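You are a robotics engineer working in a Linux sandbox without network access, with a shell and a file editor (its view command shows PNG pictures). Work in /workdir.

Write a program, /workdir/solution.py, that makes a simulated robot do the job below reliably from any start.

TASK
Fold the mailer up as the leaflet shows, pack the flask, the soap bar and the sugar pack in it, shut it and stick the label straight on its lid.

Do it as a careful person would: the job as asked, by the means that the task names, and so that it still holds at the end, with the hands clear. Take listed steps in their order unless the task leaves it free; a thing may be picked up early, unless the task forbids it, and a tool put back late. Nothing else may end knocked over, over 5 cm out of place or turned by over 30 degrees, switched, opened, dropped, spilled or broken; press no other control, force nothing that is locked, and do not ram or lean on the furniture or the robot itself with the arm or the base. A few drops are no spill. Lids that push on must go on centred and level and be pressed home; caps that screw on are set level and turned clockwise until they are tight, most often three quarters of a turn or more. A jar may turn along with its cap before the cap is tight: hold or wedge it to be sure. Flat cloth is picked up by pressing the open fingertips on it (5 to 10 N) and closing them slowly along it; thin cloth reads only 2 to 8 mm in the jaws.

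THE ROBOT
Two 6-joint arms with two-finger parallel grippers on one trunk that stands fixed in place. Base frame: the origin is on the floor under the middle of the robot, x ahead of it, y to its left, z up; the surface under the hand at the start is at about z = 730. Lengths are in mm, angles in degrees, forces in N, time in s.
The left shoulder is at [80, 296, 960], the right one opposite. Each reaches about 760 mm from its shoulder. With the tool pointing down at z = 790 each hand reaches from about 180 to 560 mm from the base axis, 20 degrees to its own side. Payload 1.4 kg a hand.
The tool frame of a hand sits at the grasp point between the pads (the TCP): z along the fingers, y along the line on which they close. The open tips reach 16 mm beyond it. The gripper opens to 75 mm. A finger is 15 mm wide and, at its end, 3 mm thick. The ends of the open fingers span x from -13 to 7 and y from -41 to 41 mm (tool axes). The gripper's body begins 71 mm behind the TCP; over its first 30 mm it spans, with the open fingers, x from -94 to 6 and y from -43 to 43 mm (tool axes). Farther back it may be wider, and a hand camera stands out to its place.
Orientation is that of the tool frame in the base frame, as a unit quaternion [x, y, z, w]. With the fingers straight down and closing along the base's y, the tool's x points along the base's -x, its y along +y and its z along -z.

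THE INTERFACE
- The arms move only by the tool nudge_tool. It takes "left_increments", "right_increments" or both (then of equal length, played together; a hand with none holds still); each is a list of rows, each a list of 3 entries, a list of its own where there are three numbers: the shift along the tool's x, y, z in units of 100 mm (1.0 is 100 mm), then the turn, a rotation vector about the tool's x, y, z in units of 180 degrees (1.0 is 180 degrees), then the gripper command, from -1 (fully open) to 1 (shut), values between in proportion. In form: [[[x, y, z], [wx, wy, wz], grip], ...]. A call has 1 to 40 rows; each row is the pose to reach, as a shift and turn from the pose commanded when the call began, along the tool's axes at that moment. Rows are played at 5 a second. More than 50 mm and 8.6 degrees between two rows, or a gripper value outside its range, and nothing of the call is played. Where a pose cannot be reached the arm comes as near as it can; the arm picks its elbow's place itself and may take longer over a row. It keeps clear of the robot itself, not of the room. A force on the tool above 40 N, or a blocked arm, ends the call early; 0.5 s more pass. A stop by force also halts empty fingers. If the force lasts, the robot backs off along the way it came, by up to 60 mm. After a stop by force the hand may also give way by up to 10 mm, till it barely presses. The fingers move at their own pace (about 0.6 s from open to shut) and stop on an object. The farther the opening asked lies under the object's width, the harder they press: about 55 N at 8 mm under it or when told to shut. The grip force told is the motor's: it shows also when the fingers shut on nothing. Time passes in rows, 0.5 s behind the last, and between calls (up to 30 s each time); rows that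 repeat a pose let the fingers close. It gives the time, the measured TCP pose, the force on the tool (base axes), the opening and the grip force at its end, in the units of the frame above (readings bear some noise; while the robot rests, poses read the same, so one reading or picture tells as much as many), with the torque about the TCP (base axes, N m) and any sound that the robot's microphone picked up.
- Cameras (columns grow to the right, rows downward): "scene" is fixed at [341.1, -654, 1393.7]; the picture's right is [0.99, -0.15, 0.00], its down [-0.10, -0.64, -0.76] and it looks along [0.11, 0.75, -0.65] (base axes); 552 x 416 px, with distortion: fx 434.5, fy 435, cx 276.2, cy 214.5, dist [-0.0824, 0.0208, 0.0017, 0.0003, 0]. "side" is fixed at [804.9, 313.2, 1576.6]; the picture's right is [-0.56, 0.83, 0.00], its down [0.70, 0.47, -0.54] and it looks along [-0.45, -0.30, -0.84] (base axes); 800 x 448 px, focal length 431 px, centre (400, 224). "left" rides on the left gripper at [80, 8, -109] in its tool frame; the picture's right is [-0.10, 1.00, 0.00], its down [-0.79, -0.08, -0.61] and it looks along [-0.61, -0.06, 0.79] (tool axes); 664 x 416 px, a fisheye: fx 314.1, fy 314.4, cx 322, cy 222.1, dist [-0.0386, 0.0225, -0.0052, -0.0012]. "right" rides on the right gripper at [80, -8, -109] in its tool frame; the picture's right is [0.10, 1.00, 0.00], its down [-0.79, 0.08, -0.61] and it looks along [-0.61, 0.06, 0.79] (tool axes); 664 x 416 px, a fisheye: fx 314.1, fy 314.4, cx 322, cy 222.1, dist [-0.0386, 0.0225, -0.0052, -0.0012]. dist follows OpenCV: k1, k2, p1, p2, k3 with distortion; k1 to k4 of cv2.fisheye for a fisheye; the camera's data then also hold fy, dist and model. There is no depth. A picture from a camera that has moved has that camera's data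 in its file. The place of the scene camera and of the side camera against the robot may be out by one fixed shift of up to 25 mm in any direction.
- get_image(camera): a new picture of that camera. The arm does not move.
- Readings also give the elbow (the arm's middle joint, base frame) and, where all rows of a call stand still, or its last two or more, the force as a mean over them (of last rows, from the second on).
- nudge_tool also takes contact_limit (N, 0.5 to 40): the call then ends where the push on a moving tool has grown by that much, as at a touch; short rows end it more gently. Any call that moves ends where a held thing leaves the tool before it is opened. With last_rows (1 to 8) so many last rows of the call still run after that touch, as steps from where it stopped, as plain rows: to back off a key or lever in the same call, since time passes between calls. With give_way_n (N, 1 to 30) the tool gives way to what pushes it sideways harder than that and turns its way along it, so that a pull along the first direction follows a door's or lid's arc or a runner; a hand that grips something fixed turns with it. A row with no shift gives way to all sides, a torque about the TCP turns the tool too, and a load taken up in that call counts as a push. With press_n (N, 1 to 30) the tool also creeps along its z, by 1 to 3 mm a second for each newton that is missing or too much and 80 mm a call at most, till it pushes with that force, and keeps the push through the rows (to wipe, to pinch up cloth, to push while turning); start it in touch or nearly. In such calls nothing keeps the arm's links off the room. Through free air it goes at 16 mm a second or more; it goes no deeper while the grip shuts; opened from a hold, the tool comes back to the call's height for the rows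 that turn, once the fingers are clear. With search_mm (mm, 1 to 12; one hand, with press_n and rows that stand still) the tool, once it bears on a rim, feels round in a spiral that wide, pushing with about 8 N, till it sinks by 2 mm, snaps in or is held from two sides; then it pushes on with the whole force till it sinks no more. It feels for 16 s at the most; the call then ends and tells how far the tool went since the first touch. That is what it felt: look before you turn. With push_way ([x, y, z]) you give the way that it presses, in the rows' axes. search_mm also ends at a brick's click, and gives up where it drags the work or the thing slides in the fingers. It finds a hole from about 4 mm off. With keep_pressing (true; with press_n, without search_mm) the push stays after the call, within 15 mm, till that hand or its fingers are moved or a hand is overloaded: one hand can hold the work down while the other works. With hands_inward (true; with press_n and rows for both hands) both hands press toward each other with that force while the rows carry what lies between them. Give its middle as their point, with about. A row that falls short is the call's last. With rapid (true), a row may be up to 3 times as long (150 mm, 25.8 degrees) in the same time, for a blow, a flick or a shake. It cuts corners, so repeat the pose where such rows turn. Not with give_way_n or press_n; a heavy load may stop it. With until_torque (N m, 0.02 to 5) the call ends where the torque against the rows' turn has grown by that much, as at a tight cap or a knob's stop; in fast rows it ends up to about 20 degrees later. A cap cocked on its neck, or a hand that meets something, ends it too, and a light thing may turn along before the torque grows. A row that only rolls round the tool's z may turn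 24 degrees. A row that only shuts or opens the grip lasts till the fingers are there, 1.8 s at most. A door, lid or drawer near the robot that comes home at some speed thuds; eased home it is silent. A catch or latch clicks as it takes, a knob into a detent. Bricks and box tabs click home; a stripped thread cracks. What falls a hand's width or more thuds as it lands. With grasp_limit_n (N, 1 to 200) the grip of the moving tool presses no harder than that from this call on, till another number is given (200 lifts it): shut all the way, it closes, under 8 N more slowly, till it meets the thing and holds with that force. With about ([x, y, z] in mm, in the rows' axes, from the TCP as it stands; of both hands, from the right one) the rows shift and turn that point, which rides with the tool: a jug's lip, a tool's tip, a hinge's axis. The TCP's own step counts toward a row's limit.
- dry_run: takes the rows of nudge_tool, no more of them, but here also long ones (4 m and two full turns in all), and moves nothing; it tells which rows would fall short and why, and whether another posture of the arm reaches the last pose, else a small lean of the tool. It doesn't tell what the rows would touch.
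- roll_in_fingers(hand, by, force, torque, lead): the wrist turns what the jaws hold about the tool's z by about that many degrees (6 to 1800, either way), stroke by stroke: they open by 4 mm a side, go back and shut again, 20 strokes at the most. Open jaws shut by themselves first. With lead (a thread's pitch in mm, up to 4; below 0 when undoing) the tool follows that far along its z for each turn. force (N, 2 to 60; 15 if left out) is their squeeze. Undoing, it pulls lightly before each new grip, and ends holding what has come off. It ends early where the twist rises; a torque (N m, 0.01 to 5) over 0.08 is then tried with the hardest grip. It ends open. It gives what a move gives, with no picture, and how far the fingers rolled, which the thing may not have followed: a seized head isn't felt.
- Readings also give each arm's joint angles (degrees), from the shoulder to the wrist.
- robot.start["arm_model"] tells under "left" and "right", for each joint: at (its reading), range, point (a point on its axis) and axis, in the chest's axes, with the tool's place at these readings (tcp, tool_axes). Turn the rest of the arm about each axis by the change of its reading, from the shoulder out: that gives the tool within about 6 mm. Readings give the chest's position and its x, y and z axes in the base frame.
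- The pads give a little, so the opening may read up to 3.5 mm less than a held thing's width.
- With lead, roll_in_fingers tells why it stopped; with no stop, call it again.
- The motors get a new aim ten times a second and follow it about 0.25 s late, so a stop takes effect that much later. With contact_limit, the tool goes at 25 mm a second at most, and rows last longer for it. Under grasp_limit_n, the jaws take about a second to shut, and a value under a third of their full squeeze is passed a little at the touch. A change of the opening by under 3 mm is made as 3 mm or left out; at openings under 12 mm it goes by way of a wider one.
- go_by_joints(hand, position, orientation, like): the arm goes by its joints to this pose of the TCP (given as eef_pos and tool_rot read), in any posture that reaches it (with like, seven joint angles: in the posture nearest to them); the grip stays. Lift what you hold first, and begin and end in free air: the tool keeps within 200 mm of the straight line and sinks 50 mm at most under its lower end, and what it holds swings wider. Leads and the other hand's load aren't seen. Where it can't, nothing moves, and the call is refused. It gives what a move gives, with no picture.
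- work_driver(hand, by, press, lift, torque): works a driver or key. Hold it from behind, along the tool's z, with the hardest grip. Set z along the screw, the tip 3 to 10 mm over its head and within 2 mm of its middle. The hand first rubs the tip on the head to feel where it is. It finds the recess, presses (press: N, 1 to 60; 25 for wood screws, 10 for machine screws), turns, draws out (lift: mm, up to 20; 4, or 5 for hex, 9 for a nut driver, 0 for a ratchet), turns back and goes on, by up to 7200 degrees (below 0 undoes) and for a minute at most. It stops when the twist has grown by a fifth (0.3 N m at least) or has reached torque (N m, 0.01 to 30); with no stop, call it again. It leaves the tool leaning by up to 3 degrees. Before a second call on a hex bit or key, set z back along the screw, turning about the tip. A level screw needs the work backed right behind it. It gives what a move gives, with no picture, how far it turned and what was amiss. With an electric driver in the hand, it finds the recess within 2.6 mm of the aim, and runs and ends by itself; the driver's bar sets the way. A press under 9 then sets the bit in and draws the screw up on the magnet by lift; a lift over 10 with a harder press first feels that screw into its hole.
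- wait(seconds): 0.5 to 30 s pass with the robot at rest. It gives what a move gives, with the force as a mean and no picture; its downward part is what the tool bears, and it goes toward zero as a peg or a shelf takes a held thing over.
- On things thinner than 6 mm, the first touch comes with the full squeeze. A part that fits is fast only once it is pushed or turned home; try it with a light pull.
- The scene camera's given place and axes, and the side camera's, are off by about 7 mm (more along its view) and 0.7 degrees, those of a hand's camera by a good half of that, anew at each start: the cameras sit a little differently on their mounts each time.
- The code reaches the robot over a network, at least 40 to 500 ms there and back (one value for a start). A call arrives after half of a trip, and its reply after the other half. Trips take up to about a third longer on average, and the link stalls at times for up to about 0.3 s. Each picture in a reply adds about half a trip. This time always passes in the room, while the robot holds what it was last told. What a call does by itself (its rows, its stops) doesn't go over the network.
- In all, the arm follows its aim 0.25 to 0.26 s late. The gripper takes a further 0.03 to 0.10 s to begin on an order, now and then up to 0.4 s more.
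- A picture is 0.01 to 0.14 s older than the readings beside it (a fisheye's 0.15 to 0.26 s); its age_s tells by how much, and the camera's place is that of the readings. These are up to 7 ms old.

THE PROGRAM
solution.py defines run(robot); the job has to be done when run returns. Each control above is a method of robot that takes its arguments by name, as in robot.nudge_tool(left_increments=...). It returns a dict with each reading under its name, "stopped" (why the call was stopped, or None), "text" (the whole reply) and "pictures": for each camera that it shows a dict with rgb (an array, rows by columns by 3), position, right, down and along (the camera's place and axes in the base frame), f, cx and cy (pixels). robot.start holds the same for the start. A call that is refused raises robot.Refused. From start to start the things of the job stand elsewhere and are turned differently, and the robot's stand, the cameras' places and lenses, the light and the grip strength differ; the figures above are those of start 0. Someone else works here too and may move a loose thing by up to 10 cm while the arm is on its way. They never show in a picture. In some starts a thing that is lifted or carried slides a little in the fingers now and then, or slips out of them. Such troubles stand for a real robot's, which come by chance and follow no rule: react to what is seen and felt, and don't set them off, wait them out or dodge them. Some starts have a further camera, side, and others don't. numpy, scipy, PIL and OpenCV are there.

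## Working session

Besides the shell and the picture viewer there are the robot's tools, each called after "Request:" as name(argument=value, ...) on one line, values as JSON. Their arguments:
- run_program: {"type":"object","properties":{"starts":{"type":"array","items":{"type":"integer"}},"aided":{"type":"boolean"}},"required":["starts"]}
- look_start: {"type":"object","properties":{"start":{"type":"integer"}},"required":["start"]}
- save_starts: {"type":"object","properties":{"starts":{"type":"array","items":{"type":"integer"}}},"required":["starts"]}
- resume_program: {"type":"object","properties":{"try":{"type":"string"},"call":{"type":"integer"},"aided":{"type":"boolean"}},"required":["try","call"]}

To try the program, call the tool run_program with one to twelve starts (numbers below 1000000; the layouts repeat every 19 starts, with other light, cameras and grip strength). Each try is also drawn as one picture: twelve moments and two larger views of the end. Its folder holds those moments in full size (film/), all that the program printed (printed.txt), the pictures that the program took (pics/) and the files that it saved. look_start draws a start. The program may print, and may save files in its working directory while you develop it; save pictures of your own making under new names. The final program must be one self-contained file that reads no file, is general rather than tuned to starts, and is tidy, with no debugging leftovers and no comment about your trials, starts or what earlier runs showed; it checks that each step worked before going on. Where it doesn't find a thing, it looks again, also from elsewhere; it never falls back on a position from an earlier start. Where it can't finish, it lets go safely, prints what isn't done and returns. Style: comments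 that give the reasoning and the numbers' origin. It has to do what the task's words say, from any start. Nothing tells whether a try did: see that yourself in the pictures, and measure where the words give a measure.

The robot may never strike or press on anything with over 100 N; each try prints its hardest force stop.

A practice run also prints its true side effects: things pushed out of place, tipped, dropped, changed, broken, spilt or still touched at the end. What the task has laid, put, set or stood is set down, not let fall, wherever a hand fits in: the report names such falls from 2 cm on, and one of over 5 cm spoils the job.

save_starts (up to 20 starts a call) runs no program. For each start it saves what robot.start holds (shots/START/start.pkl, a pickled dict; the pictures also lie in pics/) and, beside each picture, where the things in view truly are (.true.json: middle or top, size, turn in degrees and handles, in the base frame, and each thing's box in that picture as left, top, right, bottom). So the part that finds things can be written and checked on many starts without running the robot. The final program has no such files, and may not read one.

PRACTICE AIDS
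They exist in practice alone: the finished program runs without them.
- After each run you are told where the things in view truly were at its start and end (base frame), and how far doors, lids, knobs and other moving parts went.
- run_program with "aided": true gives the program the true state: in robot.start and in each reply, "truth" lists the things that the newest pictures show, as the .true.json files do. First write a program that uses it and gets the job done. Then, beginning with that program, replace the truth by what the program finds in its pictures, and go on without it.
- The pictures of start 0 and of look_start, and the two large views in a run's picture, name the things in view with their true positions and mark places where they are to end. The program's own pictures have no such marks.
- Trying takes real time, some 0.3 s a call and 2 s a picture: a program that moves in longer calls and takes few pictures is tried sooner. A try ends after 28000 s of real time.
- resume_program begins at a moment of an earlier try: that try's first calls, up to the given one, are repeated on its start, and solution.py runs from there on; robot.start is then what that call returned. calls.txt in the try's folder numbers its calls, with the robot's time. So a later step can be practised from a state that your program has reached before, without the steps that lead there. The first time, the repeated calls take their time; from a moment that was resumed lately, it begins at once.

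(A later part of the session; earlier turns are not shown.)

```bash
cd /workdir && python3 - <<'E'
s=open('src/fold.py').read()
a=s.index("    NIP = "); b=s.index("    def shut")
s=s[:a]+'''    NIP = ((12, 64, 0, 54, -0.7, -1), (23, 72, 0, 54, -0.3, -1.8), (24, 86, -4, 54, 1.2, -3.4), (21, 98, -8, 54, 2, -4.6),
           (18, 110, -12, 54, 2.7, -6), (18, 112, -12, 40, 2.7, -6))
    SHUT = ((20, 112, -12, 40, 0.8, -3.5), (32, 112, -2, 40, 1, -3), (45, 112, 11, 40, 1.1, -2.6), (58, 112, 24, 40, 1.2, -2.4),
            (68, 112, 32, 40, 1.2, -2.2))

'''+s[b:]
s=s.replace("self.tracker.angles['tuck'], -10, 54)","self.tracker.angles['tuck'], 0, 54)")
s=s.replace("(0, 40, -4.5, 0), (-15, 40, -7.5, 0), (-30, 38, -5, 0))","(0, 40, -4.5, 0), (-5, 40, -5.5, 0))")
s=s.replace('''        self.go(hand, place(*grip, -depth, shut - CARD / 2, shut), opening=[shut if peak < 180 else 0], speed=5, grasp_limit_n=200, hold=4)
        self.dwell()
        self.go(hand, place(*grip, -30, 65, 75), place(*grip, 25, 65, 75), opening=[75, 75], speed=8)
''','''        if peak:
            shut = CARD + depth * np.tan(np.radians(180 - peak))
            self.go(hand, place(*grip, -depth, shut - CARD / 2, shut), opening=[shut], speed=5, grasp_limit_n=200, hold=4)
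        self.dwell()
        if peak:
            self.go(hand, place(*grip, -30, 65, 75), place(*grip, 25, 65, 75), opening=[75, 75], speed=8)
        else:
            self.go(hand, place(*grip, 20, 38), place(*grip, 60, 34), speed=8)
''').replace("        shut = CARD + depth * np.tan(np.radians(180 - peak))\n\n        def place","\n        def place").replace("grips, way, peak):","grips, way, peak=None):")
s=s.replace('''changed={'tuck': 46})
''','''changed={'tuck': 46})
        self.fold_tuck2(hand)

    def fold_tuck2(self, hand):
        s = SIDES[hand]
        self.fold_flap(hand, 'tuck', [(s * 50, -90 - s * pitch, s) for pitch in (40, 50, 60)], self.TUCK)
        self.look(hand, moved=4, changed={'tuck': 60, 'lid': 0})
''')
open('src/fold.py','w').write(s)
E
cat > exp/p3.py <<'E'
def experiment(d):
    aid(); b = upgrade(d.restore()); b.look('scene'); b.fold_tuck2('right')
    b.fold_wing('right'); b.let_go('left', 35, 85)
    b.park('left'); b.look('left', 'scene', moved=8)
    b.hold_front('right', 45); b.go('right', b.here('right'), push=-6 * UP); b.fold_wing('left')
    b.let_go('right'); b.park('right'); b.look('right', 'scene', moved=5); d.mark('wings'); d.verbose = True
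    b.shut('left')
    b.look('right', 'scene', moved=10)
    b.dwell(); b.go('left', b.here('left')); b.go('left', pose([0, 0, 90]) @ b.here('left'))
    b.dwell(); b.look('right', 'scene', moved=5)
E
python3 tools/build.py p3 75 tuck && python3 tools/mock.py | grep -E "BAD|mock|Fail|Err|line|lid"
```

```text
resume 075_start12 call 604
[657] the lid (30,) 1.0
mock ok, calls 81, 7 s
```

Request:
resume_program(try="075_start12", call=604, aided=true)

```text
start 12: the program ran to its end; ended at 1830 s after 82 calls; force stops 0; side effects: none; picture: runs/077_start12/film.png
truly, at the start (base frame, mm): mailer middle [333.0, 29.0, 731.0], turned -96.0 degrees; flask middle [311.0, 352.0, 740.0], turned 73.0 degrees; mailer inside top [337.0, 28.0, 733.0], turned -96.0 degrees; soap bar middle [614.0, 364.0, 740.0], turned 105.0 degrees; sugar pack middle [465.0, 290.0, 740.0], turned -25.0 degrees; label middle [519.0, -341.0, 805.0], turned -88.0 degrees; mailer left inner wall middle [355.0, 231.0, 731.0], turned to 0.0 degrees (shut 90.0, open 0.0); mailer right front ear middle [231.0, -87.0, 731.0], turned to -0.0 degrees (shut 90.0, open 0.0); mailer right outer wall middle [318.0, -106.0, 731.0], turned to -0.0 degrees (shut 90.0, open 0.0); mailer front wall middle [243.0, 38.0, 731.0], turned to 0.0 degrees (shut 90.0, open 0.0); mailer left wall top middle [351.0, 197.0, 731.0], turned to 0.0 degrees (shut 90.0, open 0.0); mailer right wall top middle [315.0, -140.0, 731.0], turned to 0.0 degrees (shut 90.0, open 0.0); mailer right inner wall middle [311.0, -174.0, 731.0], turned to 0.0 degrees (shut 90.0, open 0.0); mailer left outer wall middle [347.0, 163.0, 731.0], turned to -0.0 degrees (shut 90.0, open 0.0); mailer right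 back ear middle [408.0, -106.0, 731.0], turned to 0.0 degrees (shut 90.0, open 0.0); mailer back wall middle [423.0, 19.0, 731.0], turned to -0.0 degrees (shut 90.0, open 0.0)
truly, at the end (base frame, mm): mailer middle [372.0, 2.0, 731.0], turned -92.0 degrees; mailer inside top [376.0, 2.0, 733.0], turned -92.0 degrees; soap bar middle [380.0, -55.0, 743.0], turned 178.0 degrees; sugar pack middle [384.0, 59.0, 743.0], turned -3.0 degrees; label middle [519.0, -341.0, 805.0], turned -88.0 degrees; mailer lid middle [372.0, 2.0, 792.0], turned to 91.1 degrees (shut 90.0, open 0.0); mailer front wall middle [312.0, 4.0, 763.0], turned to 89.2 degrees (shut 90.0, open 0.0); mailer tuck flap middle [315.0, 4.0, 762.0], turned to 88.5 degrees (shut 90.0, open 0.0); mailer left wall top middle [375.0, 102.0, 795.0], turned to 80.4 degrees (shut 90.0, open 0.0); mailer right wall top middle [368.0, -98.0, 795.0], turned to 80.5 degrees (shut 90.0, open 0.0); mailer left lid wing middle [375.0, 91.0, 769.0], turned to 98.2 degrees (shut 90.0, open 0.0); mailer right lid wing middle [369.0, -87.0, 769.0], turned to 97.5 degrees (shut 90.0, open 0.0); mailer left inner wall middle [375.0, 99.0, 765.0], turned to 98.8 degrees (shut 90.0, open 0.0); mailer back wall middle [430.0, 0.0, 763.0], turned to 91.2 degrees (shut 90.0, open 0.0); mailer left outer wall middle [375.0, 106.0, 763.0], turned to 89.6 degrees (shut 90.0, open 0.0); mailer right outer wall middle [368.0, -101.0, 763.0], turned to 89.6 degrees (shut 90.0, open 0.0)
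truly, parts that move: mailer left inner wall turns from 90 (shut) to 0 (open) degrees: 0 at the start, 0 to 99 on the way, 98.8 at the end; mailer right front ear turns from 90 (shut) to 0 (open) degrees: -0 at the start, -0 to -0 on the way, -0 at the end; mailer right outer wall turns from 90 (shut) to 0 (open) degrees: -0 at the start, -0 to 89.6 on the way, 89.6 at the end; mailer front wall turns from 90 (shut) to 0 (open) degrees: 0 at the start, 0 to 90.9 on the way, 89.2 at the end; mailer left wall top turns from 90 (shut) to 0 (open) degrees: 0 at the start, 0 to 80.4 on the way, 80.4 at the end; mailer right wall top turns from 90 (shut) to 0 (open) degrees: 0 at the start, 0 to 80.5 on the way, 80.5 at the end; mailer right inner wall turns from 90 (shut) to 0 (open) degrees: 0 at the start, 0 to 98.9 on the way, 98.8 at the end; mailer left outer wall turns from 90 (shut) to 0 (open) degrees: -0 at the start, -0 to 89.6 on the way, 89.6 at the end
```

```bash
cd /workdir && python3 tools/lg.py 77
```

```text
[605] the tuck (50, -130, 1) 1.0
[615] look ('right',) [73] [90] [387 2 -92] {'tuck': 60, 'lid': 0}  M377,2,731 -92 bw=90 fw=90 liw=99 low=90 lwt=80 rwt=80 tf=68
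[615] the right wing (164, 200, 1) 0.75
[627] look ('right',) [93] [193] [388 0 -93] {'right wing': 94, 'lid': 0}  M372,1,731 -93 l=-2 rbe=90 riw=99 rlw=98 row=90
[632] the front wall (18,) 0.16
[639] the left wing (164, -20, -1) 0.74
[651] look ('left',) [111] [191] [382 9 -96] {'left wing': 94, 'lid': 0}  M371,2,731 -92 lbe=90 lfe=90 llw=98
[657] MARK wings
[657] the lid (30,) 1.0
[659] look ('left',) [143] [191] [383 3 -92] {}  
[660] l [5 27 229][5 81 229] f0.0 
[661] l [6 28 213][6 82 213] f0.1 
[662] l [6 28 198][6 82 198] f0.1 tf=71
[663] l [4 -1 188][4 52 188] f0.1 l=9 tf=74
[664] l [4 -19 170][4 35 171] f0.4 l=12 tf=90
[665] l [4 -13 160][3 41 158] f0.0 tf=103
[666] l [4 -3 153][4 50 148] f1.6 l=6 tf=115
[667] l [4 3 155][3 57 146] f2.1 
[668] ODD ['stopped in row 6 (left hand): the held thing left the tool; the comman']
[669] l [4 4 155][4 43 148] f1.9 M373,2,731 -92 l=14
[670] l [5 2 155][5 41 148] f2.1 
[671] l [6 -16 141][5 24 141] f2.5 l=26
[672] l [5 -31 121][5 8 131] f2.7 l=39
[673] l [5 -42 99][5 -6 116] f3.4 l=53
[674] l [4 -50 73][5 -16 94] f2.9 l=70 tf=108
[675] l [3 -66 65][3 -15 96] f1.4 M372,2,731 -92 l=67 tf=104
[676] l [4 -66 102][4 -6 94] f0.2 
[677] l [4 -72 75][4 -12 67] f0.3 l=91 tf=88
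[678] l [2 -72 75][3 -13 67] f0.2 
[680] look ('right', 'scene') [147, 265] [235, 370] [385 4 -92] {}  
[682] l [6 -73 76][5 -14 67] f0.0 
[683] l [2 -80 167][2 -21 158] f0.0 
[686] look ('right', 'scene') [242, 312] [346, 439] [385 5 -92] {}  
[686] MARK end
```

```bash
cd /workdir
cat > exp/l1.py <<'E'
def lab(d): t = d.truth['label']; return {k: v for k, v in t.items() if k not in ('name', 'box')}
def experiment(d):
    aid(); b = upgrade(d.restore()); b.look('scene'); t = d.truth['label']; h = 'right'
    L = pose(np.add(t['centre'], [13, 3, 0]), rot('z', t['yaw'])); b.things['feeder'] = Block(L @ pose([0, 59, -75]), FEEDER_SIZE)
    s, L = find(b.peer(h, L[:3, 3], 160), LOOKS['label'], L, 30); d.say(s, L[:3, 3], np.degrees(np.arctan2(L[1, 0], L[0, 0])), lab(d))
    b.travel('left', pose([520, -215, 880], upright(95, 50)), 75); d.mark('seen')
    def shot(): b.picture('left'); b.picture('right'); d.say(lab(d), b.arms[h].width, b.arms[h].squeeze, apply(inv(L) @ b.arms[h].true_pose(), TIP))
    def place(way, lean): return L @ pose([0, -12, 0], rot('x', lean) @ upright(-90 + 90 * way)) @ pose(-TIP)
    o = b.choose([(1, 50), (-1, 50)], lambda *o: b.rate(h, [(place(*o), 20)], b.posture('left'), but=['feeder']), 'label')
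    T = place(*o); back = -40 * L[:3, 1]
    b.travel(h, pose(back + 5 * UP) @ T, 20); b.creep(h, T, back); shot()
    b.go(h, T, opening=[0], speed=5, grasp_limit_n=200, hold=4); shot()
    for k in (10, 20, 40):
        b.go(h, pose(k * unit(UP - L[:3, 1])) @ T, speed=4); shot()
    b.go(h, pose(60 * UP) @ b.here(h)); shot()
E
python3 tools/build.py l1 77 end && python3 tools/mock.py | grep -E "BAD|mock|Fail|Err|line|label"
```

```text
resume 077_start12 call 686
  File "/workdir/tools/mock.py", line 36, in <module>
    try: g['experiment'](d); msg=f"mock ok, calls {d.n-g['N0']}, {time.time()-t:.0f} s"
  File "solution.py", line 1735, in experiment
  File "solution.py", line 1026, in travel
    raise Failure(f'the {hand} hand cannot reach that far (joints {end.round()})')
sol.Failure: the left hand cannot reach that far (joints [ 43. 106. -43.  79.  61. -31.])
```

```bash
cd /workdir && sed -i 's/pose(\[520, -215, 880\], upright(95, 50))/pose([470, -200, 830], upright(110, 60))/' exp/l1.py && python3 tools/build.py l1 77 end && python3 tools/mock.py | grep -E "BAD|mock|Fail|Err|line|label"
```

```text
resume 077_start12 call 686
[694] BAD left ['travel:1057', 'experiment:1735'] {'arms': -5, 'guard': -33}
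  File "solution.py", line 1738, in experiment
    o = b.choose([(1, 50), (-1, 50)], lambda *o: b.rate(h, [(place(*o), 20)], b.posture('left'), but=['feeder']), 'label')
  File "solution.py", line 1713, in chosen
  File "solution.py", line 1015, in choose
    raise Failure(f'no hand can get at {what}')
sol.Failure: no hand can get at label
```

```bash
cd /workdir && sed -i 's/pose(\[470, -200, 830\], upright(110, 60))/pose([560, -170, 815], upright(120, 68))/' exp/l1.py && python3 tools/build.py l1 77 end && python3 tools/mock.py | grep -E "BAD|mock|Fail|Err|line|label"
```

```text
resume 077_start12 call 686
[694] BAD left ['travel:1057', 'experiment:1735'] {'arms': -6, 'guard': -30}
[694] label (1, 50) 0.86
[695] BAD right ['travel:1057', 'experiment:1740'] {'guard': -17}
mock ok, calls 29, 3 s
```

```bash
cd /workdir && sed -i "s/    b.travel('left', pose(\[560/    b.park(h); b.travel('left', pose([560/" exp/l1.py && python3 tools/build.py l1 77 end && python3 tools/mock.py | grep -E "BAD|mock|Fail|Err|line|label"
```

```text
resume 077_start12 call 686
[695] label (1, 50) 1.0
mock ok, calls 30, 2 s
```

Request:
resume_program(try="077_start12", call=686, aided=true)

```text
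start 12: the program ran to its end; ended at 1888 s after 30 calls; force stops 0; side effects: po label is still touched; picture: runs/078_start12/film.png
truly, at the start (base frame, mm): mailer middle [333.0, 29.0, 731.0], turned -96.0 degrees; flask middle [311.0, 352.0, 740.0], turned 73.0 degrees; mailer inside top [337.0, 28.0, 733.0], turned -96.0 degrees; soap bar middle [614.0, 364.0, 740.0], turned 105.0 degrees; sugar pack middle [465.0, 290.0, 740.0], turned -25.0 degrees; label middle [519.0, -341.0, 805.0], turned -88.0 degrees; mailer left inner wall middle [355.0, 231.0, 731.0], turned to 0.0 degrees (shut 90.0, open 0.0); mailer right front ear middle [231.0, -87.0, 731.0], turned to -0.0 degrees (shut 90.0, open 0.0); mailer right outer wall middle [318.0, -106.0, 731.0], turned to -0.0 degrees (shut 90.0, open 0.0); mailer front wall middle [243.0, 38.0, 731.0], turned to 0.0 degrees (shut 90.0, open 0.0); mailer left wall top middle [351.0, 197.0, 731.0], turned to 0.0 degrees (shut 90.0, open 0.0); mailer right wall top middle [315.0, -140.0, 731.0], turned to 0.0 degrees (shut 90.0, open 0.0); mailer right inner wall middle [311.0, -174.0, 731.0], turned to 0.0 degrees (shut 90.0, open 0.0); mailer left outer wall middle [347.0, 163.0, 731.0], turned to -0.0 degrees (shut 90.0, open 0.0); mailer right back ear middle [408.0, -106.0, 731.0], turned to 0.0 degrees (shut 90.0, open 0.0); mailer back wall middle [423.0, 19.0, 731.0], turned to -0.0 degrees (shut 90.0, open 0.0)
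truly, at the end (base frame, mm): mailer middle [372.0, 2.0, 731.0], turned -92.0 degrees; flask middle [381.0, 2.0, 743.0], turned -2.0 degrees; mailer inside top [376.0, 2.0, 733.0], turned -92.0 degrees; soap bar middle [380.0, -55.0, 743.0], turned 178.0 degrees; sugar pack middle [384.0, 59.0, 743.0], turned -3.0 degrees; label middle [486.0, -342.0, 883.0], turned -87.0 degrees; label feeder middle [578.0, -338.0, 767.0], turned -88.0 degrees; mailer right wall top middle [368.0, -98.0, 795.0], turned to 80.5 degrees (shut 90.0, open 0.0); mailer right outer wall middle [368.0, -101.0, 763.0], turned to 89.6 degrees (shut 90.0, open 0.0); mailer right lid wing middle [369.0, -87.0, 769.0], turned to 97.5 degrees (shut 90.0, open 0.0); mailer back wall middle [430.0, 0.0, 763.0], turned to 91.2 degrees (shut 90.0, open 0.0); mailer lid middle [372.0, 2.0, 792.0], turned to 91.1 degrees (shut 90.0, open 0.0); leaflet middle [760.0, 17.0, 863.0], turned -94.0 degrees; mailer tuck flap middle [315.0, 4.0, 762.0], turned to 88.5 degrees (shut 90.0, open 0.0); mailer front wall middle [312.0, 4.0, 763.0], turned to 89.2 degrees (shut 90.0, open 0.0); mailer left wall top middle [375.0, 102.0, 795.0], turned to 80.4 degrees (shut 90.0, open 0.0)
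truly, parts that move: mailer left inner wall turns from 90 (shut) to 0 (open) degrees: 0 at the start, 0 to 98.9 on the way, 98.8 at the end; mailer right front ear turns from 90 (shut) to 0 (open) degrees: -0 at the start, -0 to -0 on the way, -0 at the end; mailer right outer wall turns from 90 (shut) to 0 (open) degrees: -0 at the start, -0 to 89.6 on the way, 89.6 at the end; mailer front wall turns from 90 (shut) to 0 (open) degrees: 0 at the start, 0 to 90.9 on the way, 89.2 at the end; mailer left wall top turns from 90 (shut) to 0 (open) degrees: 0 at the start, 0 to 80.4 on the way, 80.4 at the end; mailer right wall top turns from 90 (shut) to 0 (open) degrees: 0 at the start, 0 to 80.5 on the way, 80.5 at the end; mailer right inner wall turns from 90 (shut) to 0 (open) degrees: 0 at the start, 0 to 98.8 on the way, 98.7 at the end; mailer left outer wall turns from 90 (shut) to 0 (open) degrees: -0 at the start, -0 to 89.6 on the way, 89.6 at the end
```

```bash
cd /workdir && cut -c1-260 runs/078_start12/log.txt; python3 tools/pics.py 78 right,left 4 0.9 : 130,60,530,360
```

```text
[691] 0.7581581 [ 531.19 -342.07  805.  ] -85.5 {'centre': [519.0, -341.0, 805.0], 'size': [85.0, 46.0, 0.0], 'yaw': -88.0, 'tilt': 0, 'foot_top_z': [805.0, 806.0]}
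[695] MARK seen
[695] label (1, 50) 1.0
[701] {'centre': [519.0, -341.0, 805.0], 'size': [85.0, 46.0, 0.0], 'yaw': -88.0, 'tilt': 0, 'foot_top_z': [805.0, 806.0]} 19.8 0.2 [  0.38 -12.14  -0.64]
[704] {'centre': [519.0, -341.0, 810.0], 'size': [85.0, 46.0, 0.0], 'yaw': -87.0, 'tilt': 2, 'foot_top_z': [804.0, 816.0]} 0.6 3.9 [ 0.66 -9.1   4.19]
[707] {'centre': [505.0, -340.0, 811.0], 'size': [85.0, 46.0, 0.0], 'yaw': -87.0, 'tilt': 3, 'foot_top_z': [805.0, 816.0]} 0.6 4.1 [ -0.78 -21.71   6.5 ]
[710] {'centre': [498.0, -340.0, 814.0], 'size': [85.0, 46.0, 0.0], 'yaw': -87.0, 'tilt': 16, 'foot_top_z': [805.0, 823.0]} 0.6 4.2 [ -1.41 -28.59  12.15]
[713] {'centre': [483.0, -341.0, 823.0], 'size': [85.0, 46.0, 0.0], 'yaw': -87.0, 'tilt': 42, 'foot_top_z': [806.0, 839.0]} 0.6 3.6 [ -0.67 -41.75  28.13]
[716] {'centre': [486.0, -342.0, 883.0], 'size': [85.0, 46.0, 0.0], 'yaw': -87.0, 'tilt': 42, 'foot_top_z': [867.0, 900.0]} 0.6 3.4 [ -1.04 -40.6   87.68]
[716] MARK end
13
```

View /workdir/v/a.png

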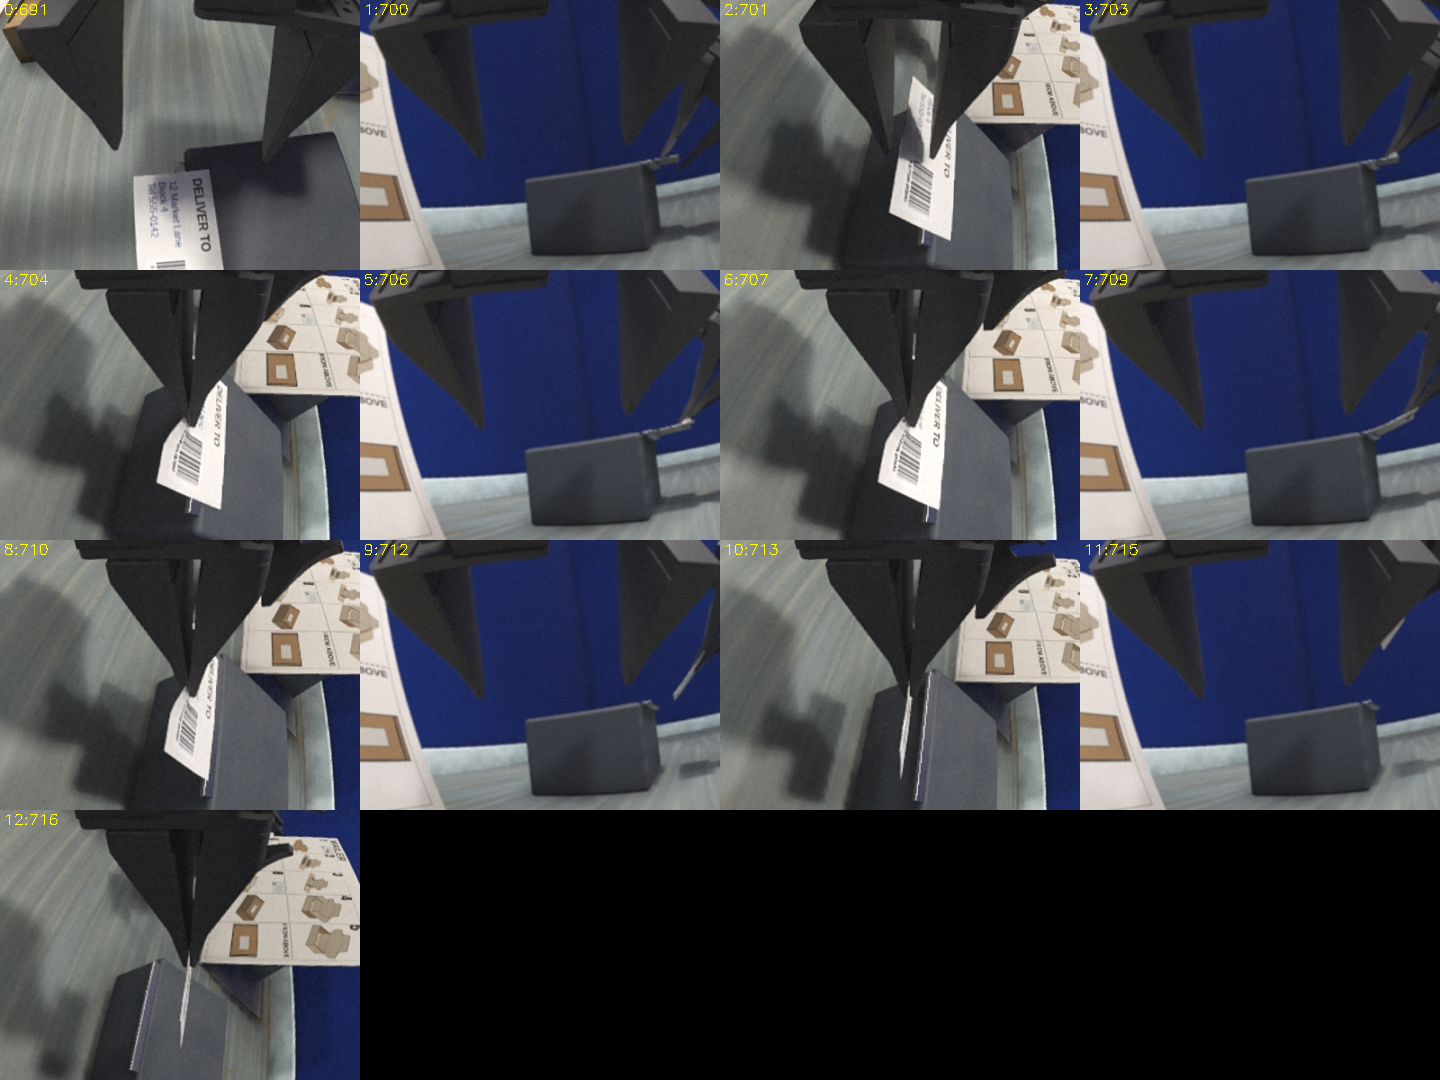

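```bash
cd /workdir && cat > exp/l2.py <<'E'
def lab(d):
    t = d.truth['label']; m = d.truth['mailer']
    return f"{apply(inv(pose([*m['centre'][:2], TABLE], rot('z', m['yaw']))), t['centre']).round()} yaw {t['yaw'] - m['yaw']} tilt {t['tilt']} z {t['foot_top_z']} {'label' in d.fresh}"
def experiment(d):
    aid(); b = upgrade(d.restore()); b.look('scene'); h = 'right'
    b.travel('left', b.at([-100, 30, 105], upright(180, 45)), 75); b.look('left', moved=2)
    def shot(): b.picture('left'); b.picture('right'); d.say(lab(d), tips(b, h))
    def place(Y, Z, lean, opening=0): return b.at([12, Y, 64 + Z], rot('x', lean) @ upright(0), [0, opening / 2, 16])
    b.go(h, b.here(h), opening=0, hold=4)
    b.travel(h, place(-4, 70, 50)); b.look(h, moved=2); b.creep(h, place(-4, 22, 50), 30 * UP); shot(); d.mark('over')
    b.go(h, place(-9, 12, 50), place(-11, 3, 50), speed=4); shot(); d.mark('laid')
    b.go(h, place(-11, 3, 50, 16), opening=[16], speed=4, hold=4); shot()
    b.go(h, place(-30, 3, 50, 16), speed=4); shot()
    b.go(h, place(-45, 30, 50, 16), speed=4); shot()
E
python3 tools/build.py l2 78 end && python3 tools/mock.py | grep -E "BAD|mock|Fail|Err|line|label"
```

```text
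resume 078_start12 call 716
[721] BAD right ['travel:1057', 'experiment:1739'] {'arms': -8, 'guard': -31}
[723] BAD right ['experiment:1739'] {'arms': -1, 'guard': -26}
[724] BAD right ['experiment:1739'] {'arms': -1, 'guard': -25}
[725] BAD right ['experiment:1739'] {'guard': -21}
[728] BAD right ['experiment:1740'] {'guard': -17}
[731] BAD right ['experiment:1741'] {'guard': -14}
[734] BAD right ['experiment:1742'] {'guard': -11, 'plat': -6}
[737] BAD right ['experiment:1743'] {'plat': -10}
mock ok, calls 23, 1 s
```

```bash
cd /workdir && sed -i 's/b.at(\[-100, 30, 105\]/b.at([-125, 60, 105]/; s/, 50)/, 45)/g; s/, 50, 16)/, 45, 16)/g' exp/l2.py && python3 tools/build.py l2 78 end && python3 tools/mock.py | grep -E "BAD|mock|Fail|Err|line|label"
```

```text
resume 078_start12 call 716
[721] BAD right ['travel:1057', 'experiment:1739'] {'guard': -2}
mock ok, calls 23, 1 s
```

Request:
resume_program(try="078_start12", call=716, aided=true)

```text
start 12: the program ran to its end; ended at 1927 s after 23 calls; force stops 0; side effects: none; picture: runs/079_start12/film.png
truly, at the start (base frame, mm): mailer middle [333.0, 29.0, 731.0], turned -96.0 degrees; flask middle [311.0, 352.0, 740.0], turned 73.0 degrees; mailer inside top [337.0, 28.0, 733.0], turned -96.0 degrees; soap bar middle [614.0, 364.0, 740.0], turned 105.0 degrees; sugar pack middle [465.0, 290.0, 740.0], turned -25.0 degrees; label middle [519.0, -341.0, 805.0], turned -88.0 degrees; mailer left inner wall middle [355.0, 231.0, 731.0], turned to 0.0 degrees (shut 90.0, open 0.0); mailer right front ear middle [231.0, -87.0, 731.0], turned to -0.0 degrees (shut 90.0, open 0.0); mailer right outer wall middle [318.0, -106.0, 731.0], turned to -0.0 degrees (shut 90.0, open 0.0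); mailer front wall middle [243.0, 38.0, 731.0], turned to 0.0 degrees (shut 90.0, open 0.0); mailer left wall top middle [351.0, 197.0, 731.0], turned to 0.0 degrees (shut 90.0, open 0.0); mailer right wall top middle [315.0, -140.0, 731.0], turned to 0.0 degrees (shut 90.0, open 0.0); mailer right inner wall middle [311.0, -174.0, 731.0], turned to 0.0 degrees (shut 90.0, open 0.0); mailer left outer wall middle [347.0, 163.0, 731.0], turned to -0.0 degrees (shut 90.0, open 0.0); mailer right back ear middle [408.0, -106.0, 731.0], turned to 0.0 degrees (shut 90.0, open 0.0); mailer back wall middle [423.0, 19.0, 731.0], turned to -0.0 degrees (shut 90.0, open 0.0)
truly, at the end (base frame, mm): mailer middle [371.0, 2.0, 731.0], turned -92.0 degrees; label middle [371.0, -13.0, 794.0], turned -94.0 degrees; mailer lid middle [372.0, 2.0, 792.0], turned to 91.1 degrees (shut 90.0, open 0.0); mailer front wall middle [312.0, 5.0, 763.0], turned to 89.2 degrees (shut 90.0, open 0.0); mailer tuck flap middle [315.0, 4.0, 762.0], turned to 88.5 degrees (shut 90.0, open 0.0); mailer left wall top middle [375.0, 102.0, 795.0], turned to 80.4 degrees (shut 90.0, open 0.0); mailer left outer wall middle [375.0, 106.0, 763.0], turned to 89.6 degrees (shut 90.0, open 0.0); mailer left inner wall middle [375.0, 99.0, 765.0], turned to 98.8 degrees (shut 90.0, open 0.0); mailer right wall top middle [367.0, -98.0, 795.0], turned to 80.5 degrees (shut 90.0, open 0.0); mailer right lid wing middle [368.0, -87.0, 769.0], turned to 97.5 degrees (shut 90.0, open 0.0); mailer right front ear middle [334.0, -96.0, 762.0], turned to 89.5 degrees (shut 90.0, open 0.0); mailer right inner wall middle [368.0, -94.0, 765.0], turned to 98.7 degrees (shut 90.0, open 0.0); mailer right outer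 wall middle [367.0, -101.0, 763.0], turned to 89.6 degrees (shut 90.0, open 0.0); mailer back wall middle [430.0, 0.0, 763.0], turned to 91.1 degrees (shut 90.0, open 0.0); leaflet middle [760.0, 17.0, 863.0], turned -94.0 degrees; label feeder middle [578.0, -338.0, 767.0], turned -88.0 degrees
truly, parts that move: mailer left inner wall turns from 90 (shut) to 0 (open) degrees: 0 at the start, 0 to 98.8 on the way, 98.8 at the end; mailer right front ear turns from 90 (shut) to 0 (open) degrees: -0 at the start, -0 to 89.5 on the way, 89.5 at the end; mailer right outer wall turns from 90 (shut) to 0 (open) degrees: -0 at the start, -0 to 89.6 on the way, 89.6 at the end; mailer front wall turns from 90 (shut) to 0 (open) degrees: 0 at the start, 0 to 89.2 on the way, 89.2 at the end; mailer left wall top turns from 90 (shut) to 0 (open) degrees: 0 at the start, 0 to 80.4 on the way, 80.4 at the end; mailer right wall top turns from 90 (shut) to 0 (open) degrees: 0 at the start, 0 to 80.5 on the way, 80.5 at the end; mailer right inner wall turns from 90 (shut) to 0 (open) degrees: 0 at the start, 0 to 98.7 on the way, 98.7 at the end; mailer left outer wall turns from 90 (shut) to 0 (open) degrees: -0 at the start, -0 to 89.6 on the way, 89.6 at the end
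```

```bash
cd /workdir && cut -c1-260 runs/079_start12/log.txt; python3 tools/pics.py 79 right,left 4 0.9 2: 130,90,530,390
```

```text
[727] [14.  3. 80.] yaw -2.0 tilt 38 z [795.0, 825.0] True [10.3 -5.1 86.4][10.3 -5.5 85.9] f4.2
[727] MARK over
[730] [15.  1. 70.] yaw -2.0 tilt 1 z [794.0, 806.0] True [ 11.7 -10.2  67.9][ 11.7 -10.6  67.4] f3.9
[730] MARK laid
[733] [15.  1. 68.] yaw -2.0 tilt 2 z [793.0, 803.0] True [12.4 -1.7 76.6][ 12.5 -12.8  65.5] f0.0
[736] [15.  1. 64.] yaw -2.0 tilt 2 z [793.0, 795.0] True [ 14.  -19.3  75.9][ 14.  -30.5  64.9] f0.0
[739] [15.  1. 64.] yaw -2.0 tilt 2 z [793.0, 795.0] True [ 12.4 -35.9 101.6][ 12.5 -47.1  90.6] f0.2
[739] MARK end
10
```

View /workdir/v/a.png

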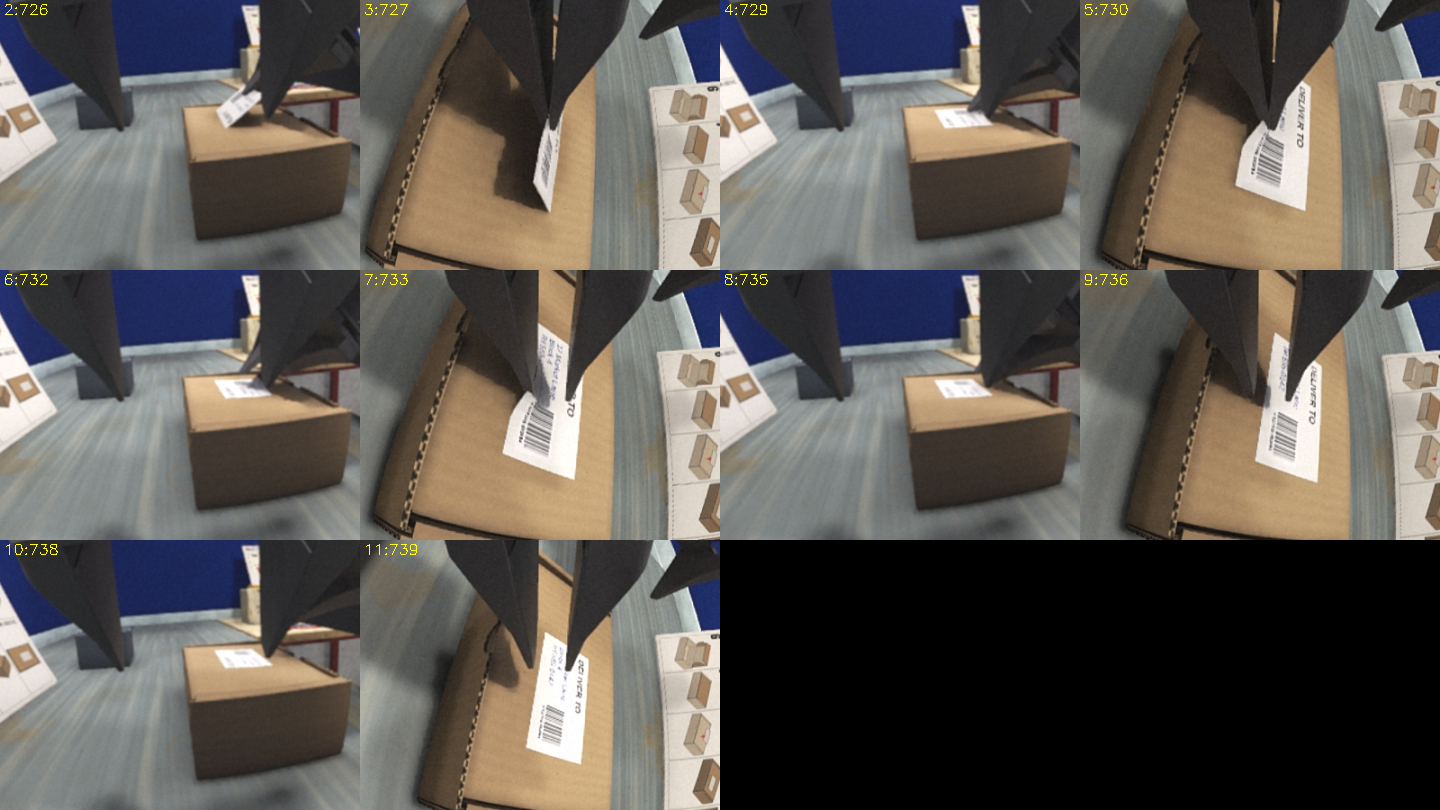

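```bash
cd /workdir; grep -h -E "fold_flat|crease_side|site|raise_back" $(ls -t exp/[a-g]*.py | grep -v -E "common|fold_v8" | head -14) | cut -c1-220; python3 - <<'E'
import sys; sys.path.insert(0,'tools')
from lib import *
for n in range(19):
    T=layout(n); M=tpose(T['mailer'])
    if 'leaflet' in T: t=T['leaflet']; print(n,t['centre'],t['yaw'],t['size'],apply(inv(M),t['centre']).round(),t['yaw']-T['mailer']['yaw'])
E
```

```text
    b.fold_flat('left top', 32, 90); b.fold_flat('right top', 32, 90); d.mark('tops')
    b.fold_flat('left back ear', 90, 178); b.fold_flat('right back ear', 90, 178); d.mark('ears')
    b.fold_flat('front', 78, 170); d.mark('front')
        b.hold_front(other(side)); b.fold_front_ear(side); b.crease_side(side); b.let_go(other(side))
    b.park('right'); b.raise_back('right'); d.mark('back'); d.verbose = True
        b.hold_front(other(side)); b.fold_front_ear(side); d.mark(side); d.verbose = True; b.crease_side(side); d.verbose = False; b.let_go(other(side))
    b.park('right'); b.raise_back('right'); d.mark('back'); d.verbose = True
    b.park('right'); b.raise_back('right'); d.mark('back')
    b.raise_back(); d.mark('back')
    b.fold_flat('left back ear', 72, 155); b.fold_flat('right back ear', 72, 155); d.mark('ears')
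    b.fold_flat('left inner', 9, 60); b.fold_flat('right inner', 9, 60); d.mark('sides')
    b.fold_flat('front', 85, 166); d.mark('front')
    b.raise_back(); d.mark('back')
```

```bash
cd /workdir && for r in 44 45 46 47 48 53 57; do echo "== $r"; sed -n '/^def experiment/,$p' runs/0${r}_start12/solution.py | tail -n +2 | cut -c1-200 | head -7; done 2>/dev/null | tail -32; python3 tools/lg.py 48 | grep -E "inner" | head -8; python3 - <<'E'
import sys; sys.path.insert(0,'tools')
from lib import *
for r in ('64:1','64:4','64:7','64:10','64:15','79'):
    T=truths(r)[-1]; M=tpose(layout(int(folder(r).split('start')[-1]))['mailer'])
    if 'leaflet' in T: t=T['leaflet']; print(r,t['centre'],t['yaw'],t['size'],apply(inv(M),t['centre']).round(),T['mailer']['centre'],T['mailer']['yaw'])
E
```

```text
    b.park('right'); b.raise_back('right'); d.mark('back'); d.verbose = True
    b.roll('left')
== 47
    aid(); b = upgrade(d.restore())
    for side in HANDS:
        b.hold_front(other(side)); b.fold_front_ear(side); d.mark(side); b.crease_side(side); b.let_go(other(side))
    d.mark('creased')
    b.park('right'); b.raise_back('right'); d.mark('back'); d.verbose = True
    b.roll('left')
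== 48
    aid(); b = upgrade(d.restore())
    for n in ('left back ear', 'right back ear'):
        for k in range(2):
            if b.tracker.angles[n] < 88: b.prise(n, 178)
    d.mark('ears')
    b.fold_flat('front', 78, 150); d.mark('front')
    for side in HANDS:
== 53
    aid(); b = upgrade(d.restore())
    for side in HANDS:
        b.hold_front(other(side)); b.fold_front_ear(side); d.mark(side); d.verbose = True; b.crease_side(side); d.verbose = False; b.let_go(other(side))
    d.mark('creased')
    b.park('right'); b.raise_back('right'); d.mark('back'); d.verbose = True
    b.roll('left')
== 57
    aid(); b = upgrade(d.restore()); b.site = pose([400, 10, TABLE], rot('z', -90))
    b.park('left'); b.raise_back('left'); d.mark('back'); d.verbose = True
    b.hold_ears('right'); b.let_go('left', 30, 90); d.mark('held')
    b.roll('left'); d.mark('rolled')
    L, R = [b.arms[h].true_pose(b.arms[h].goal, 0) for h in HANDS]
    b.go('left', L, opening=[0], grasp_limit_n=5, push=-3 * UP, hold=3)
    b.look('scene')
79 [760.0, 17.0, 863.0] -94.0 [420.0, 193.0, 265.0] [-33. 426. 133.] [371.0, 2.0, 731.0] -92.0
```

```bash
cd /workdir && grep -l "inner panel" runs/0[34]*_start12/log.txt; for r in 40 41 42 43 44 45; do python3 tools/lg.py $r | grep -E "look" | grep -E "'(left|right) (inner|top|back ear)': [0-9]+}|'front': [0-9]+}" | cut -c1-150 | head -16; done | head -34; python3 - <<'E'
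import sys; sys.path.insert(0,'tools')
from lib import *
seen={}
for f in glob.glob('/workdir/runs/*/log.pkl'):
    n=int(f.split('start')[-1].split('/')[0])%19
    if n in seen or n==12: continue
    for l in pickle.load(open(f,'rb')):
        for t in l[2].get('truth') or []:
            if t['name']=='leaflet': seen[n]=t
for n,t in seen.items(): m=layout(n)['mailer']; print(n,t['centre'],t['yaw'],apply(inv(tpose(m)),t['centre']).round(),m['yaw'])
E
```

```text
runs/041_start12/log.txt
runs/045_start12/log.txt
[57] look left 233 291 [368 25 -95] {'left back ear': 25} M353,21,732 -95 lbe=23
[68] look left 214 273 [367 24 -95] {'left back ear': 42} M351,19,732 -95 lbe=38
[79] look left 203 267 [366 23 -95] {'left back ear': 83} M351,20,732 -95 lbe=76
[91] look right 258 305 [365 25 -95] {'right back ear': 25} M351,21,732 -95 rbe=20
[102] look right 240 301 [364 27 -95] {'right back ear': 39} M350,24,732 -95 rbe=35
[115] look left 208 285 [369 18 -95] {'right back ear': 82} M355,15,732 -95 rbe=78
[126] look left 272 388 [369 16 -94] {'left inner': 22} M355,12,732 -94 liw=19
[138] look right 294 406 [369 16 -94] {'right inner': 18} M354,12,732 -94 riw=15
[150] look left 274 343 [369 14 -94] {'front': 22} M352,12,732 -94 fw=2
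[161] look left 293 344 [366 16 -94] {'front': 23} M351,12,732 -94 fw=22
[172] look left 272 340 [366 16 -94] {'front': 36} M353,13,732 -94 fw=35
[185] look right 171 236 [365 16 -94] {'front': 78} M352,12,732 -94 fw=68
[196] look right 226 340 [369 14 -94] {'front': 89} M357,10,732 -94 fw=77
[208] look right 232 358 [378 11 -93] {'front': 90} M365,8,732 -93 fw=81
[219] look right 229 361 [379 10 -93] {'front': 90} M366,7,732 -93
[230] look right 228 360 [379 10 -93] {'front': 90} M367,6,732 -93
[283] look left 230 392 [377 6 -96] {'back': 91, 'right back ear': 90} 
[283] look left 130 226 [374 6 -95] {'back': 46, 'left back ear': 74} M360,1,731 -95
[293] look right 112 288 [367 5 -95] {'back': 89, 'right back ear': 85} 
[154] look left 265 378 [370 15 -94] {'left inner': 33} M354,11,732 -94 lbe=75 liw=33 riw=15
[166] look right 267 406 [369 14 -94] {'right inner': 27} M354,10,732 -94 rbe=78 riw=24
[177] look right 279 404 [368 14 -94] {'right inner': 32} riw=32
[188] look right 268 404 [368 11 -94] {'right inner': 37} M353,7,732 -94 riw=40
[200] look left 282 350 [367 9 -94] {'front': 22} M352,7,732 -94 fw=2
[211] look left 286 349 [364 10 -94] {'front': 24} M350,7,732 -94 fw=22
[222] look left 273 344 [365 11 -94] {'front': 37} M352,8,732 -94 fw=34
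[235] look right 152 235 [365 10 -94] {'front': 78} fw=68
[246] look right 171 238 [366 9 -94] {'front': 81} M352,6,732 -94 fw=72
[257] look right 175 248 [364 10 -94] {'front': 81} M351,6,732 -94 fw=75
[280] look left 360 549 [368 5 -95] {'left outer': 45, 'left inner': 33} 
[306] look right 317 532 [371 10 -93] {'right outer': 45, 'right inner': 40} 
[317] look left 94 204 [360 13 -95] {'back': 46, 'left back ear': 85} M350,8,731 -94 bw=41 lbe=85 low=41
[327] look right 0 333 [364 9 -94] {'back': 89, 'right back ear': 85} M342,8,732 -92 low=37 rbe=86
```

```bash
cd /workdir && python3 - <<'E'
s=open('src/fold.py').read()
s=s.replace('''    def press_home(self''','''    def seat(self, side):
        """With the jaws just loose, push the rolled side down so that its tabs find their slots."""
        T, before = self.here(side), self.clicks
        self.go(side, T, opening=[7.5], grasp_limit_n=200, hold=5)
        for force in (8, 14, 20, 26):
            if self.clicks < before + 2:
                self.go(side, T, push=-force * UP, hold=5)
        self.go(side, T)

    def press_home(self''')
s=s.replace('''    # ------------------------------------------------------------ the lid
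''','''    def crease_all(self):
        for side in HANDS:
            self.fold_flat(side + ' back ear', 90, 178)
        for side in HANDS:
            self.fold_flat(side + ' inner', 32, 90)
        self.fold_flat('front', 78, 150)
        for side in HANDS:
            self.hold_front(other(side))
            self.fold_front_ear(side)
            self.crease_side(side)
            self.let_go(other(side))

    def fold_body(self):
        self.park('left')
        self.raise_back('left')
        pitch = self.hold_back_ear('right')
        self.roll('left')
        self.go('left', self.here('left'), opening=[5.5], hold=4)
        self.draw_down('right', 'front', pitch)
        self.seat('left')
        for opening in (30, 0):
            self.go('left', self.here('left'), opening=[opening], hold=5)
        self.go('left', self.here('left'), push=-10 * UP)
        self.let_go('right', 30, 90)
        self.roll('right')
        self.seat('right')
        for hand in HANDS:
            self.let_go(hand, 30, 90)
            self.park(hand)
        for side in HANDS:
            self.press_home(side)
            self.park(side)

    # ------------------------------------------------------------ the lid
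''')
s=s.replace('''push=-3 * UP if k > 5 else None)
''','''push=-3 * UP if k > 5 else None)
        self.tracker.loosen(0, {f'{side} {part}': angle for part, angle in ROLLED.items()})
''').replace("\n\n\ndef sprung","\nROLLED = {'outer': 89.6, 'top': 80.4, 'inner': 98.9, 'front ear': 89.5, 'back ear': 89.5}\n\n\ndef sprung")
s+='''
    def fold_flaps(self):
        self.hold_lid('left')
        self.fold_tuck('right')
        self.fold_wing('right')
        self.let_go('left', 35, 85)
        self.hold_front('right', 45)
        self.go('right', self.here('right'), push=-6 * UP)
        self.fold_wing('left')
        self.let_go('right')
        self.park('right')
'''
open('src/fold.py','w').write(s)
E
cat > tools/feas.py <<'E'
"""best rating of each choice, by site"""
import sys; sys.path.insert(0,'/workdir/tools')
from lib import *
from multiprocessing import Pool
st=pickle.load(open('/workdir/shots/12/start.pkl','rb'))
class R:
    start=st
    def say(s,*a): pass
class F(Packer):
    def to(s,h,T,opening=None,push=None,point=TIP):
        a=s.arms[h]; a.goal=a.q=a.solve(T,0); a.told=a.goal+(0 if push is None else a.give(a.goal,push,point))
        if opening is not None: a.opening=np.ravel(opening)[-1]; a.width=max(a.opening,3)
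    def travel(s,h,T,opening=None,**k): s.to(h,T,opening)
    def go(s,h,*path,opening=None,push=None,point=TIP,**k): s.to(h,path[-1],opening,push,point)
    def creep(s,h,T,back): s.to(h,T)
    def dwell(s): pass
    def picture(s,*a): pass
    def locate(s,*a): pass
    def look(s,*n,moved=0,changed=None): s.tracker.loosen(0,changed or {})
    def choose(s,options,rating,what):
        sc=[]
        for o in options:
            sc.append(rating(*o))
            if sc[-1]>0.6: break
        o=options[int(np.argmax(sc))]; s.out.append((what,max(sc),o)); return o
def one(site):
    b=F(R()); b.out=[]; b.site=pose([site[0],site[1],TABLE],rot('z',site[2])); b.tracker.put(b.site); res=[]
    for h in HANDS: b.park(h)
    def stage(f):
        b.out=[]
        try: f()
        except Failure as e: b.out.append((str(e)[:20],-9,0))
        w=min(b.out,key=lambda o:o[1]); res.append(f'{w[1]:4.1f} '+(''.join(x[0] for x in w[0].split()[1:]) if w[1]<0.3 else '').ljust(4))
    def ang(**k): b.tracker.loosen(0,{n.replace('_',' '):v for n,v in k.items()})
    def flat():
        for s in HANDS: b.prise(s+' back ear',178); ang(**{s+'_back_ear':78}); b.prise(s+' back ear',178); b.prise(s+' inner',90); ang(**{s+'_inner':33})
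    def front(): b.prise('front',150); ang(front=70); b.prise('front',150); ang(front=80); res.append(f't{b.out[-1][2][-1]}')
    def sides():
        for s in HANDS: b.hold_front(other(s)); b.fold_front_ear(s); b.crease_side(s); b.let_go(other(s))
    def pack():
        ang(front=90,back=90)
        for k in ITEMS: b.things[k]=Block(pose([420,300,TABLE]),ITEMS[k]); b.pack(k)
    for f in (flat,front,sides,b.fold_body,pack,b.fold_flaps,lambda:b.shut('left')): stage(f)
    return f'{site}'.ljust(18)+' '.join(res)
if __name__=='__main__':
    print('flat, front, sides, body, pack, flaps, shut')
    with Pool(2) as p: print(*p.map(one,eval(sys.argv[1])),sep='\n')
E
time OMP_NUM_THREADS=1 python3 tools/feas.py "[(x,0,-90) for x in (290,315,340,365,390,415,440)]+[(375,y,a) for y in (40,80,120,-80) for a in (-110,-90,-70)]+[(375,0,a) for a in (-120,-105,-75)]"
```

```text
flat, front, sides, body, pack, flaps, shut
(290, 0, -90)      0.7      t30 -2.8 fp   -0.9 rfe  -2.7 rs   -2.3 f    -0.4 tf   -0.6 l   
(315, 0, -90)      0.8      t30 -1.4 fp   -0.7 rfe  -1.0 rs   -0.7 f    -0.3 tf    0.6     
(340, 0, -90)      0.9      t38  0.2 fp    1.0      -0.3 rbe   1.0      -0.1 tf    1.0     
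(365, 0, -90)      0.7      t45  0.7       1.0       0.1 rbe   1.0      -0.0 fw    1.0     
(390, 0, -90)      1.0      t38  0.8       1.0       0.1 rbe   1.0      -0.2 fw    1.0     
(415, 0, -90)      0.8      t38  0.6       1.0       0.1 rbe   1.0      -0.2 fw    0.6     
(440, 0, -90)      0.4      t30  0.8       1.0       0.1 rbe   1.0      -0.3 fw    1.0     
(375, 40, -110)    0.7      t45  0.9      -1.6 rs   -0.8 rs    1.0      -6.4 lw    0.8     
(375, 40, -90)     0.8      t45  0.9       1.0       0.1 rbe   1.0       0.1 fw    0.8     
(375, 40, -70)     0.8      t45  1.0      -1.6 ls   -0.6 ls    1.0      -4.6 rw    1.0     
(375, 80, -110)    0.7      t45  0.9      -1.6 rs   -1.4 rs    1.0      -7.1 lw    0.4     
(375, 80, -90)     0.9      t45  0.8       1.0       0.1 rbe   1.0      -0.3 lw    1.0     
(375, 80, -70)     0.8      t45  1.0      -1.6 ls   -0.8 ls    1.0      -4.1 rw    1.0     
(375, 120, -110)   0.7      t45  0.9      -1.6 rs   -1.4 rs    1.0      -7.4 lw    0.2 l   
(375, 120, -90)    0.9      t45  0.7      -0.3 rs    0.1 rbe   0.0 f    -1.5 lw    1.0     
(375, 120, -70)    0.8      t45  1.0      -1.6 ls   -3.7 rbe  -0.7 f    -3.7 rw    1.0     
(375, -80, -110)   0.8      t45  0.9      -1.6 rs   -0.8 rs    1.0      -4.1 lw    0.6     
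(375, -80, -90)    0.8      t45  0.9       1.0       0.1 rbe   1.0      -0.7 tf    1.0     
(375, -80, -70)    0.6      t45  1.0      -1.6 ls   -1.3 ls    1.0      -7.1 rw    1.0     
(375, 0, -120)     0.2 rip  t45  0.9      -4.0 rs   -1.1 rs    1.0      -6.9 lw   -1.2 l   
(375, 0, -105)     0.7      t45  0.9       0.4      -0.6 rs    1.0      -2.4 lw    1.0     
(375, 0, -75)      0.7      t45  1.0       0.4      -0.6 ls    1.0      -2.4 rw    1.0     
real	0m20.647s
user	0m33.488s
sys	0m6.675s
```

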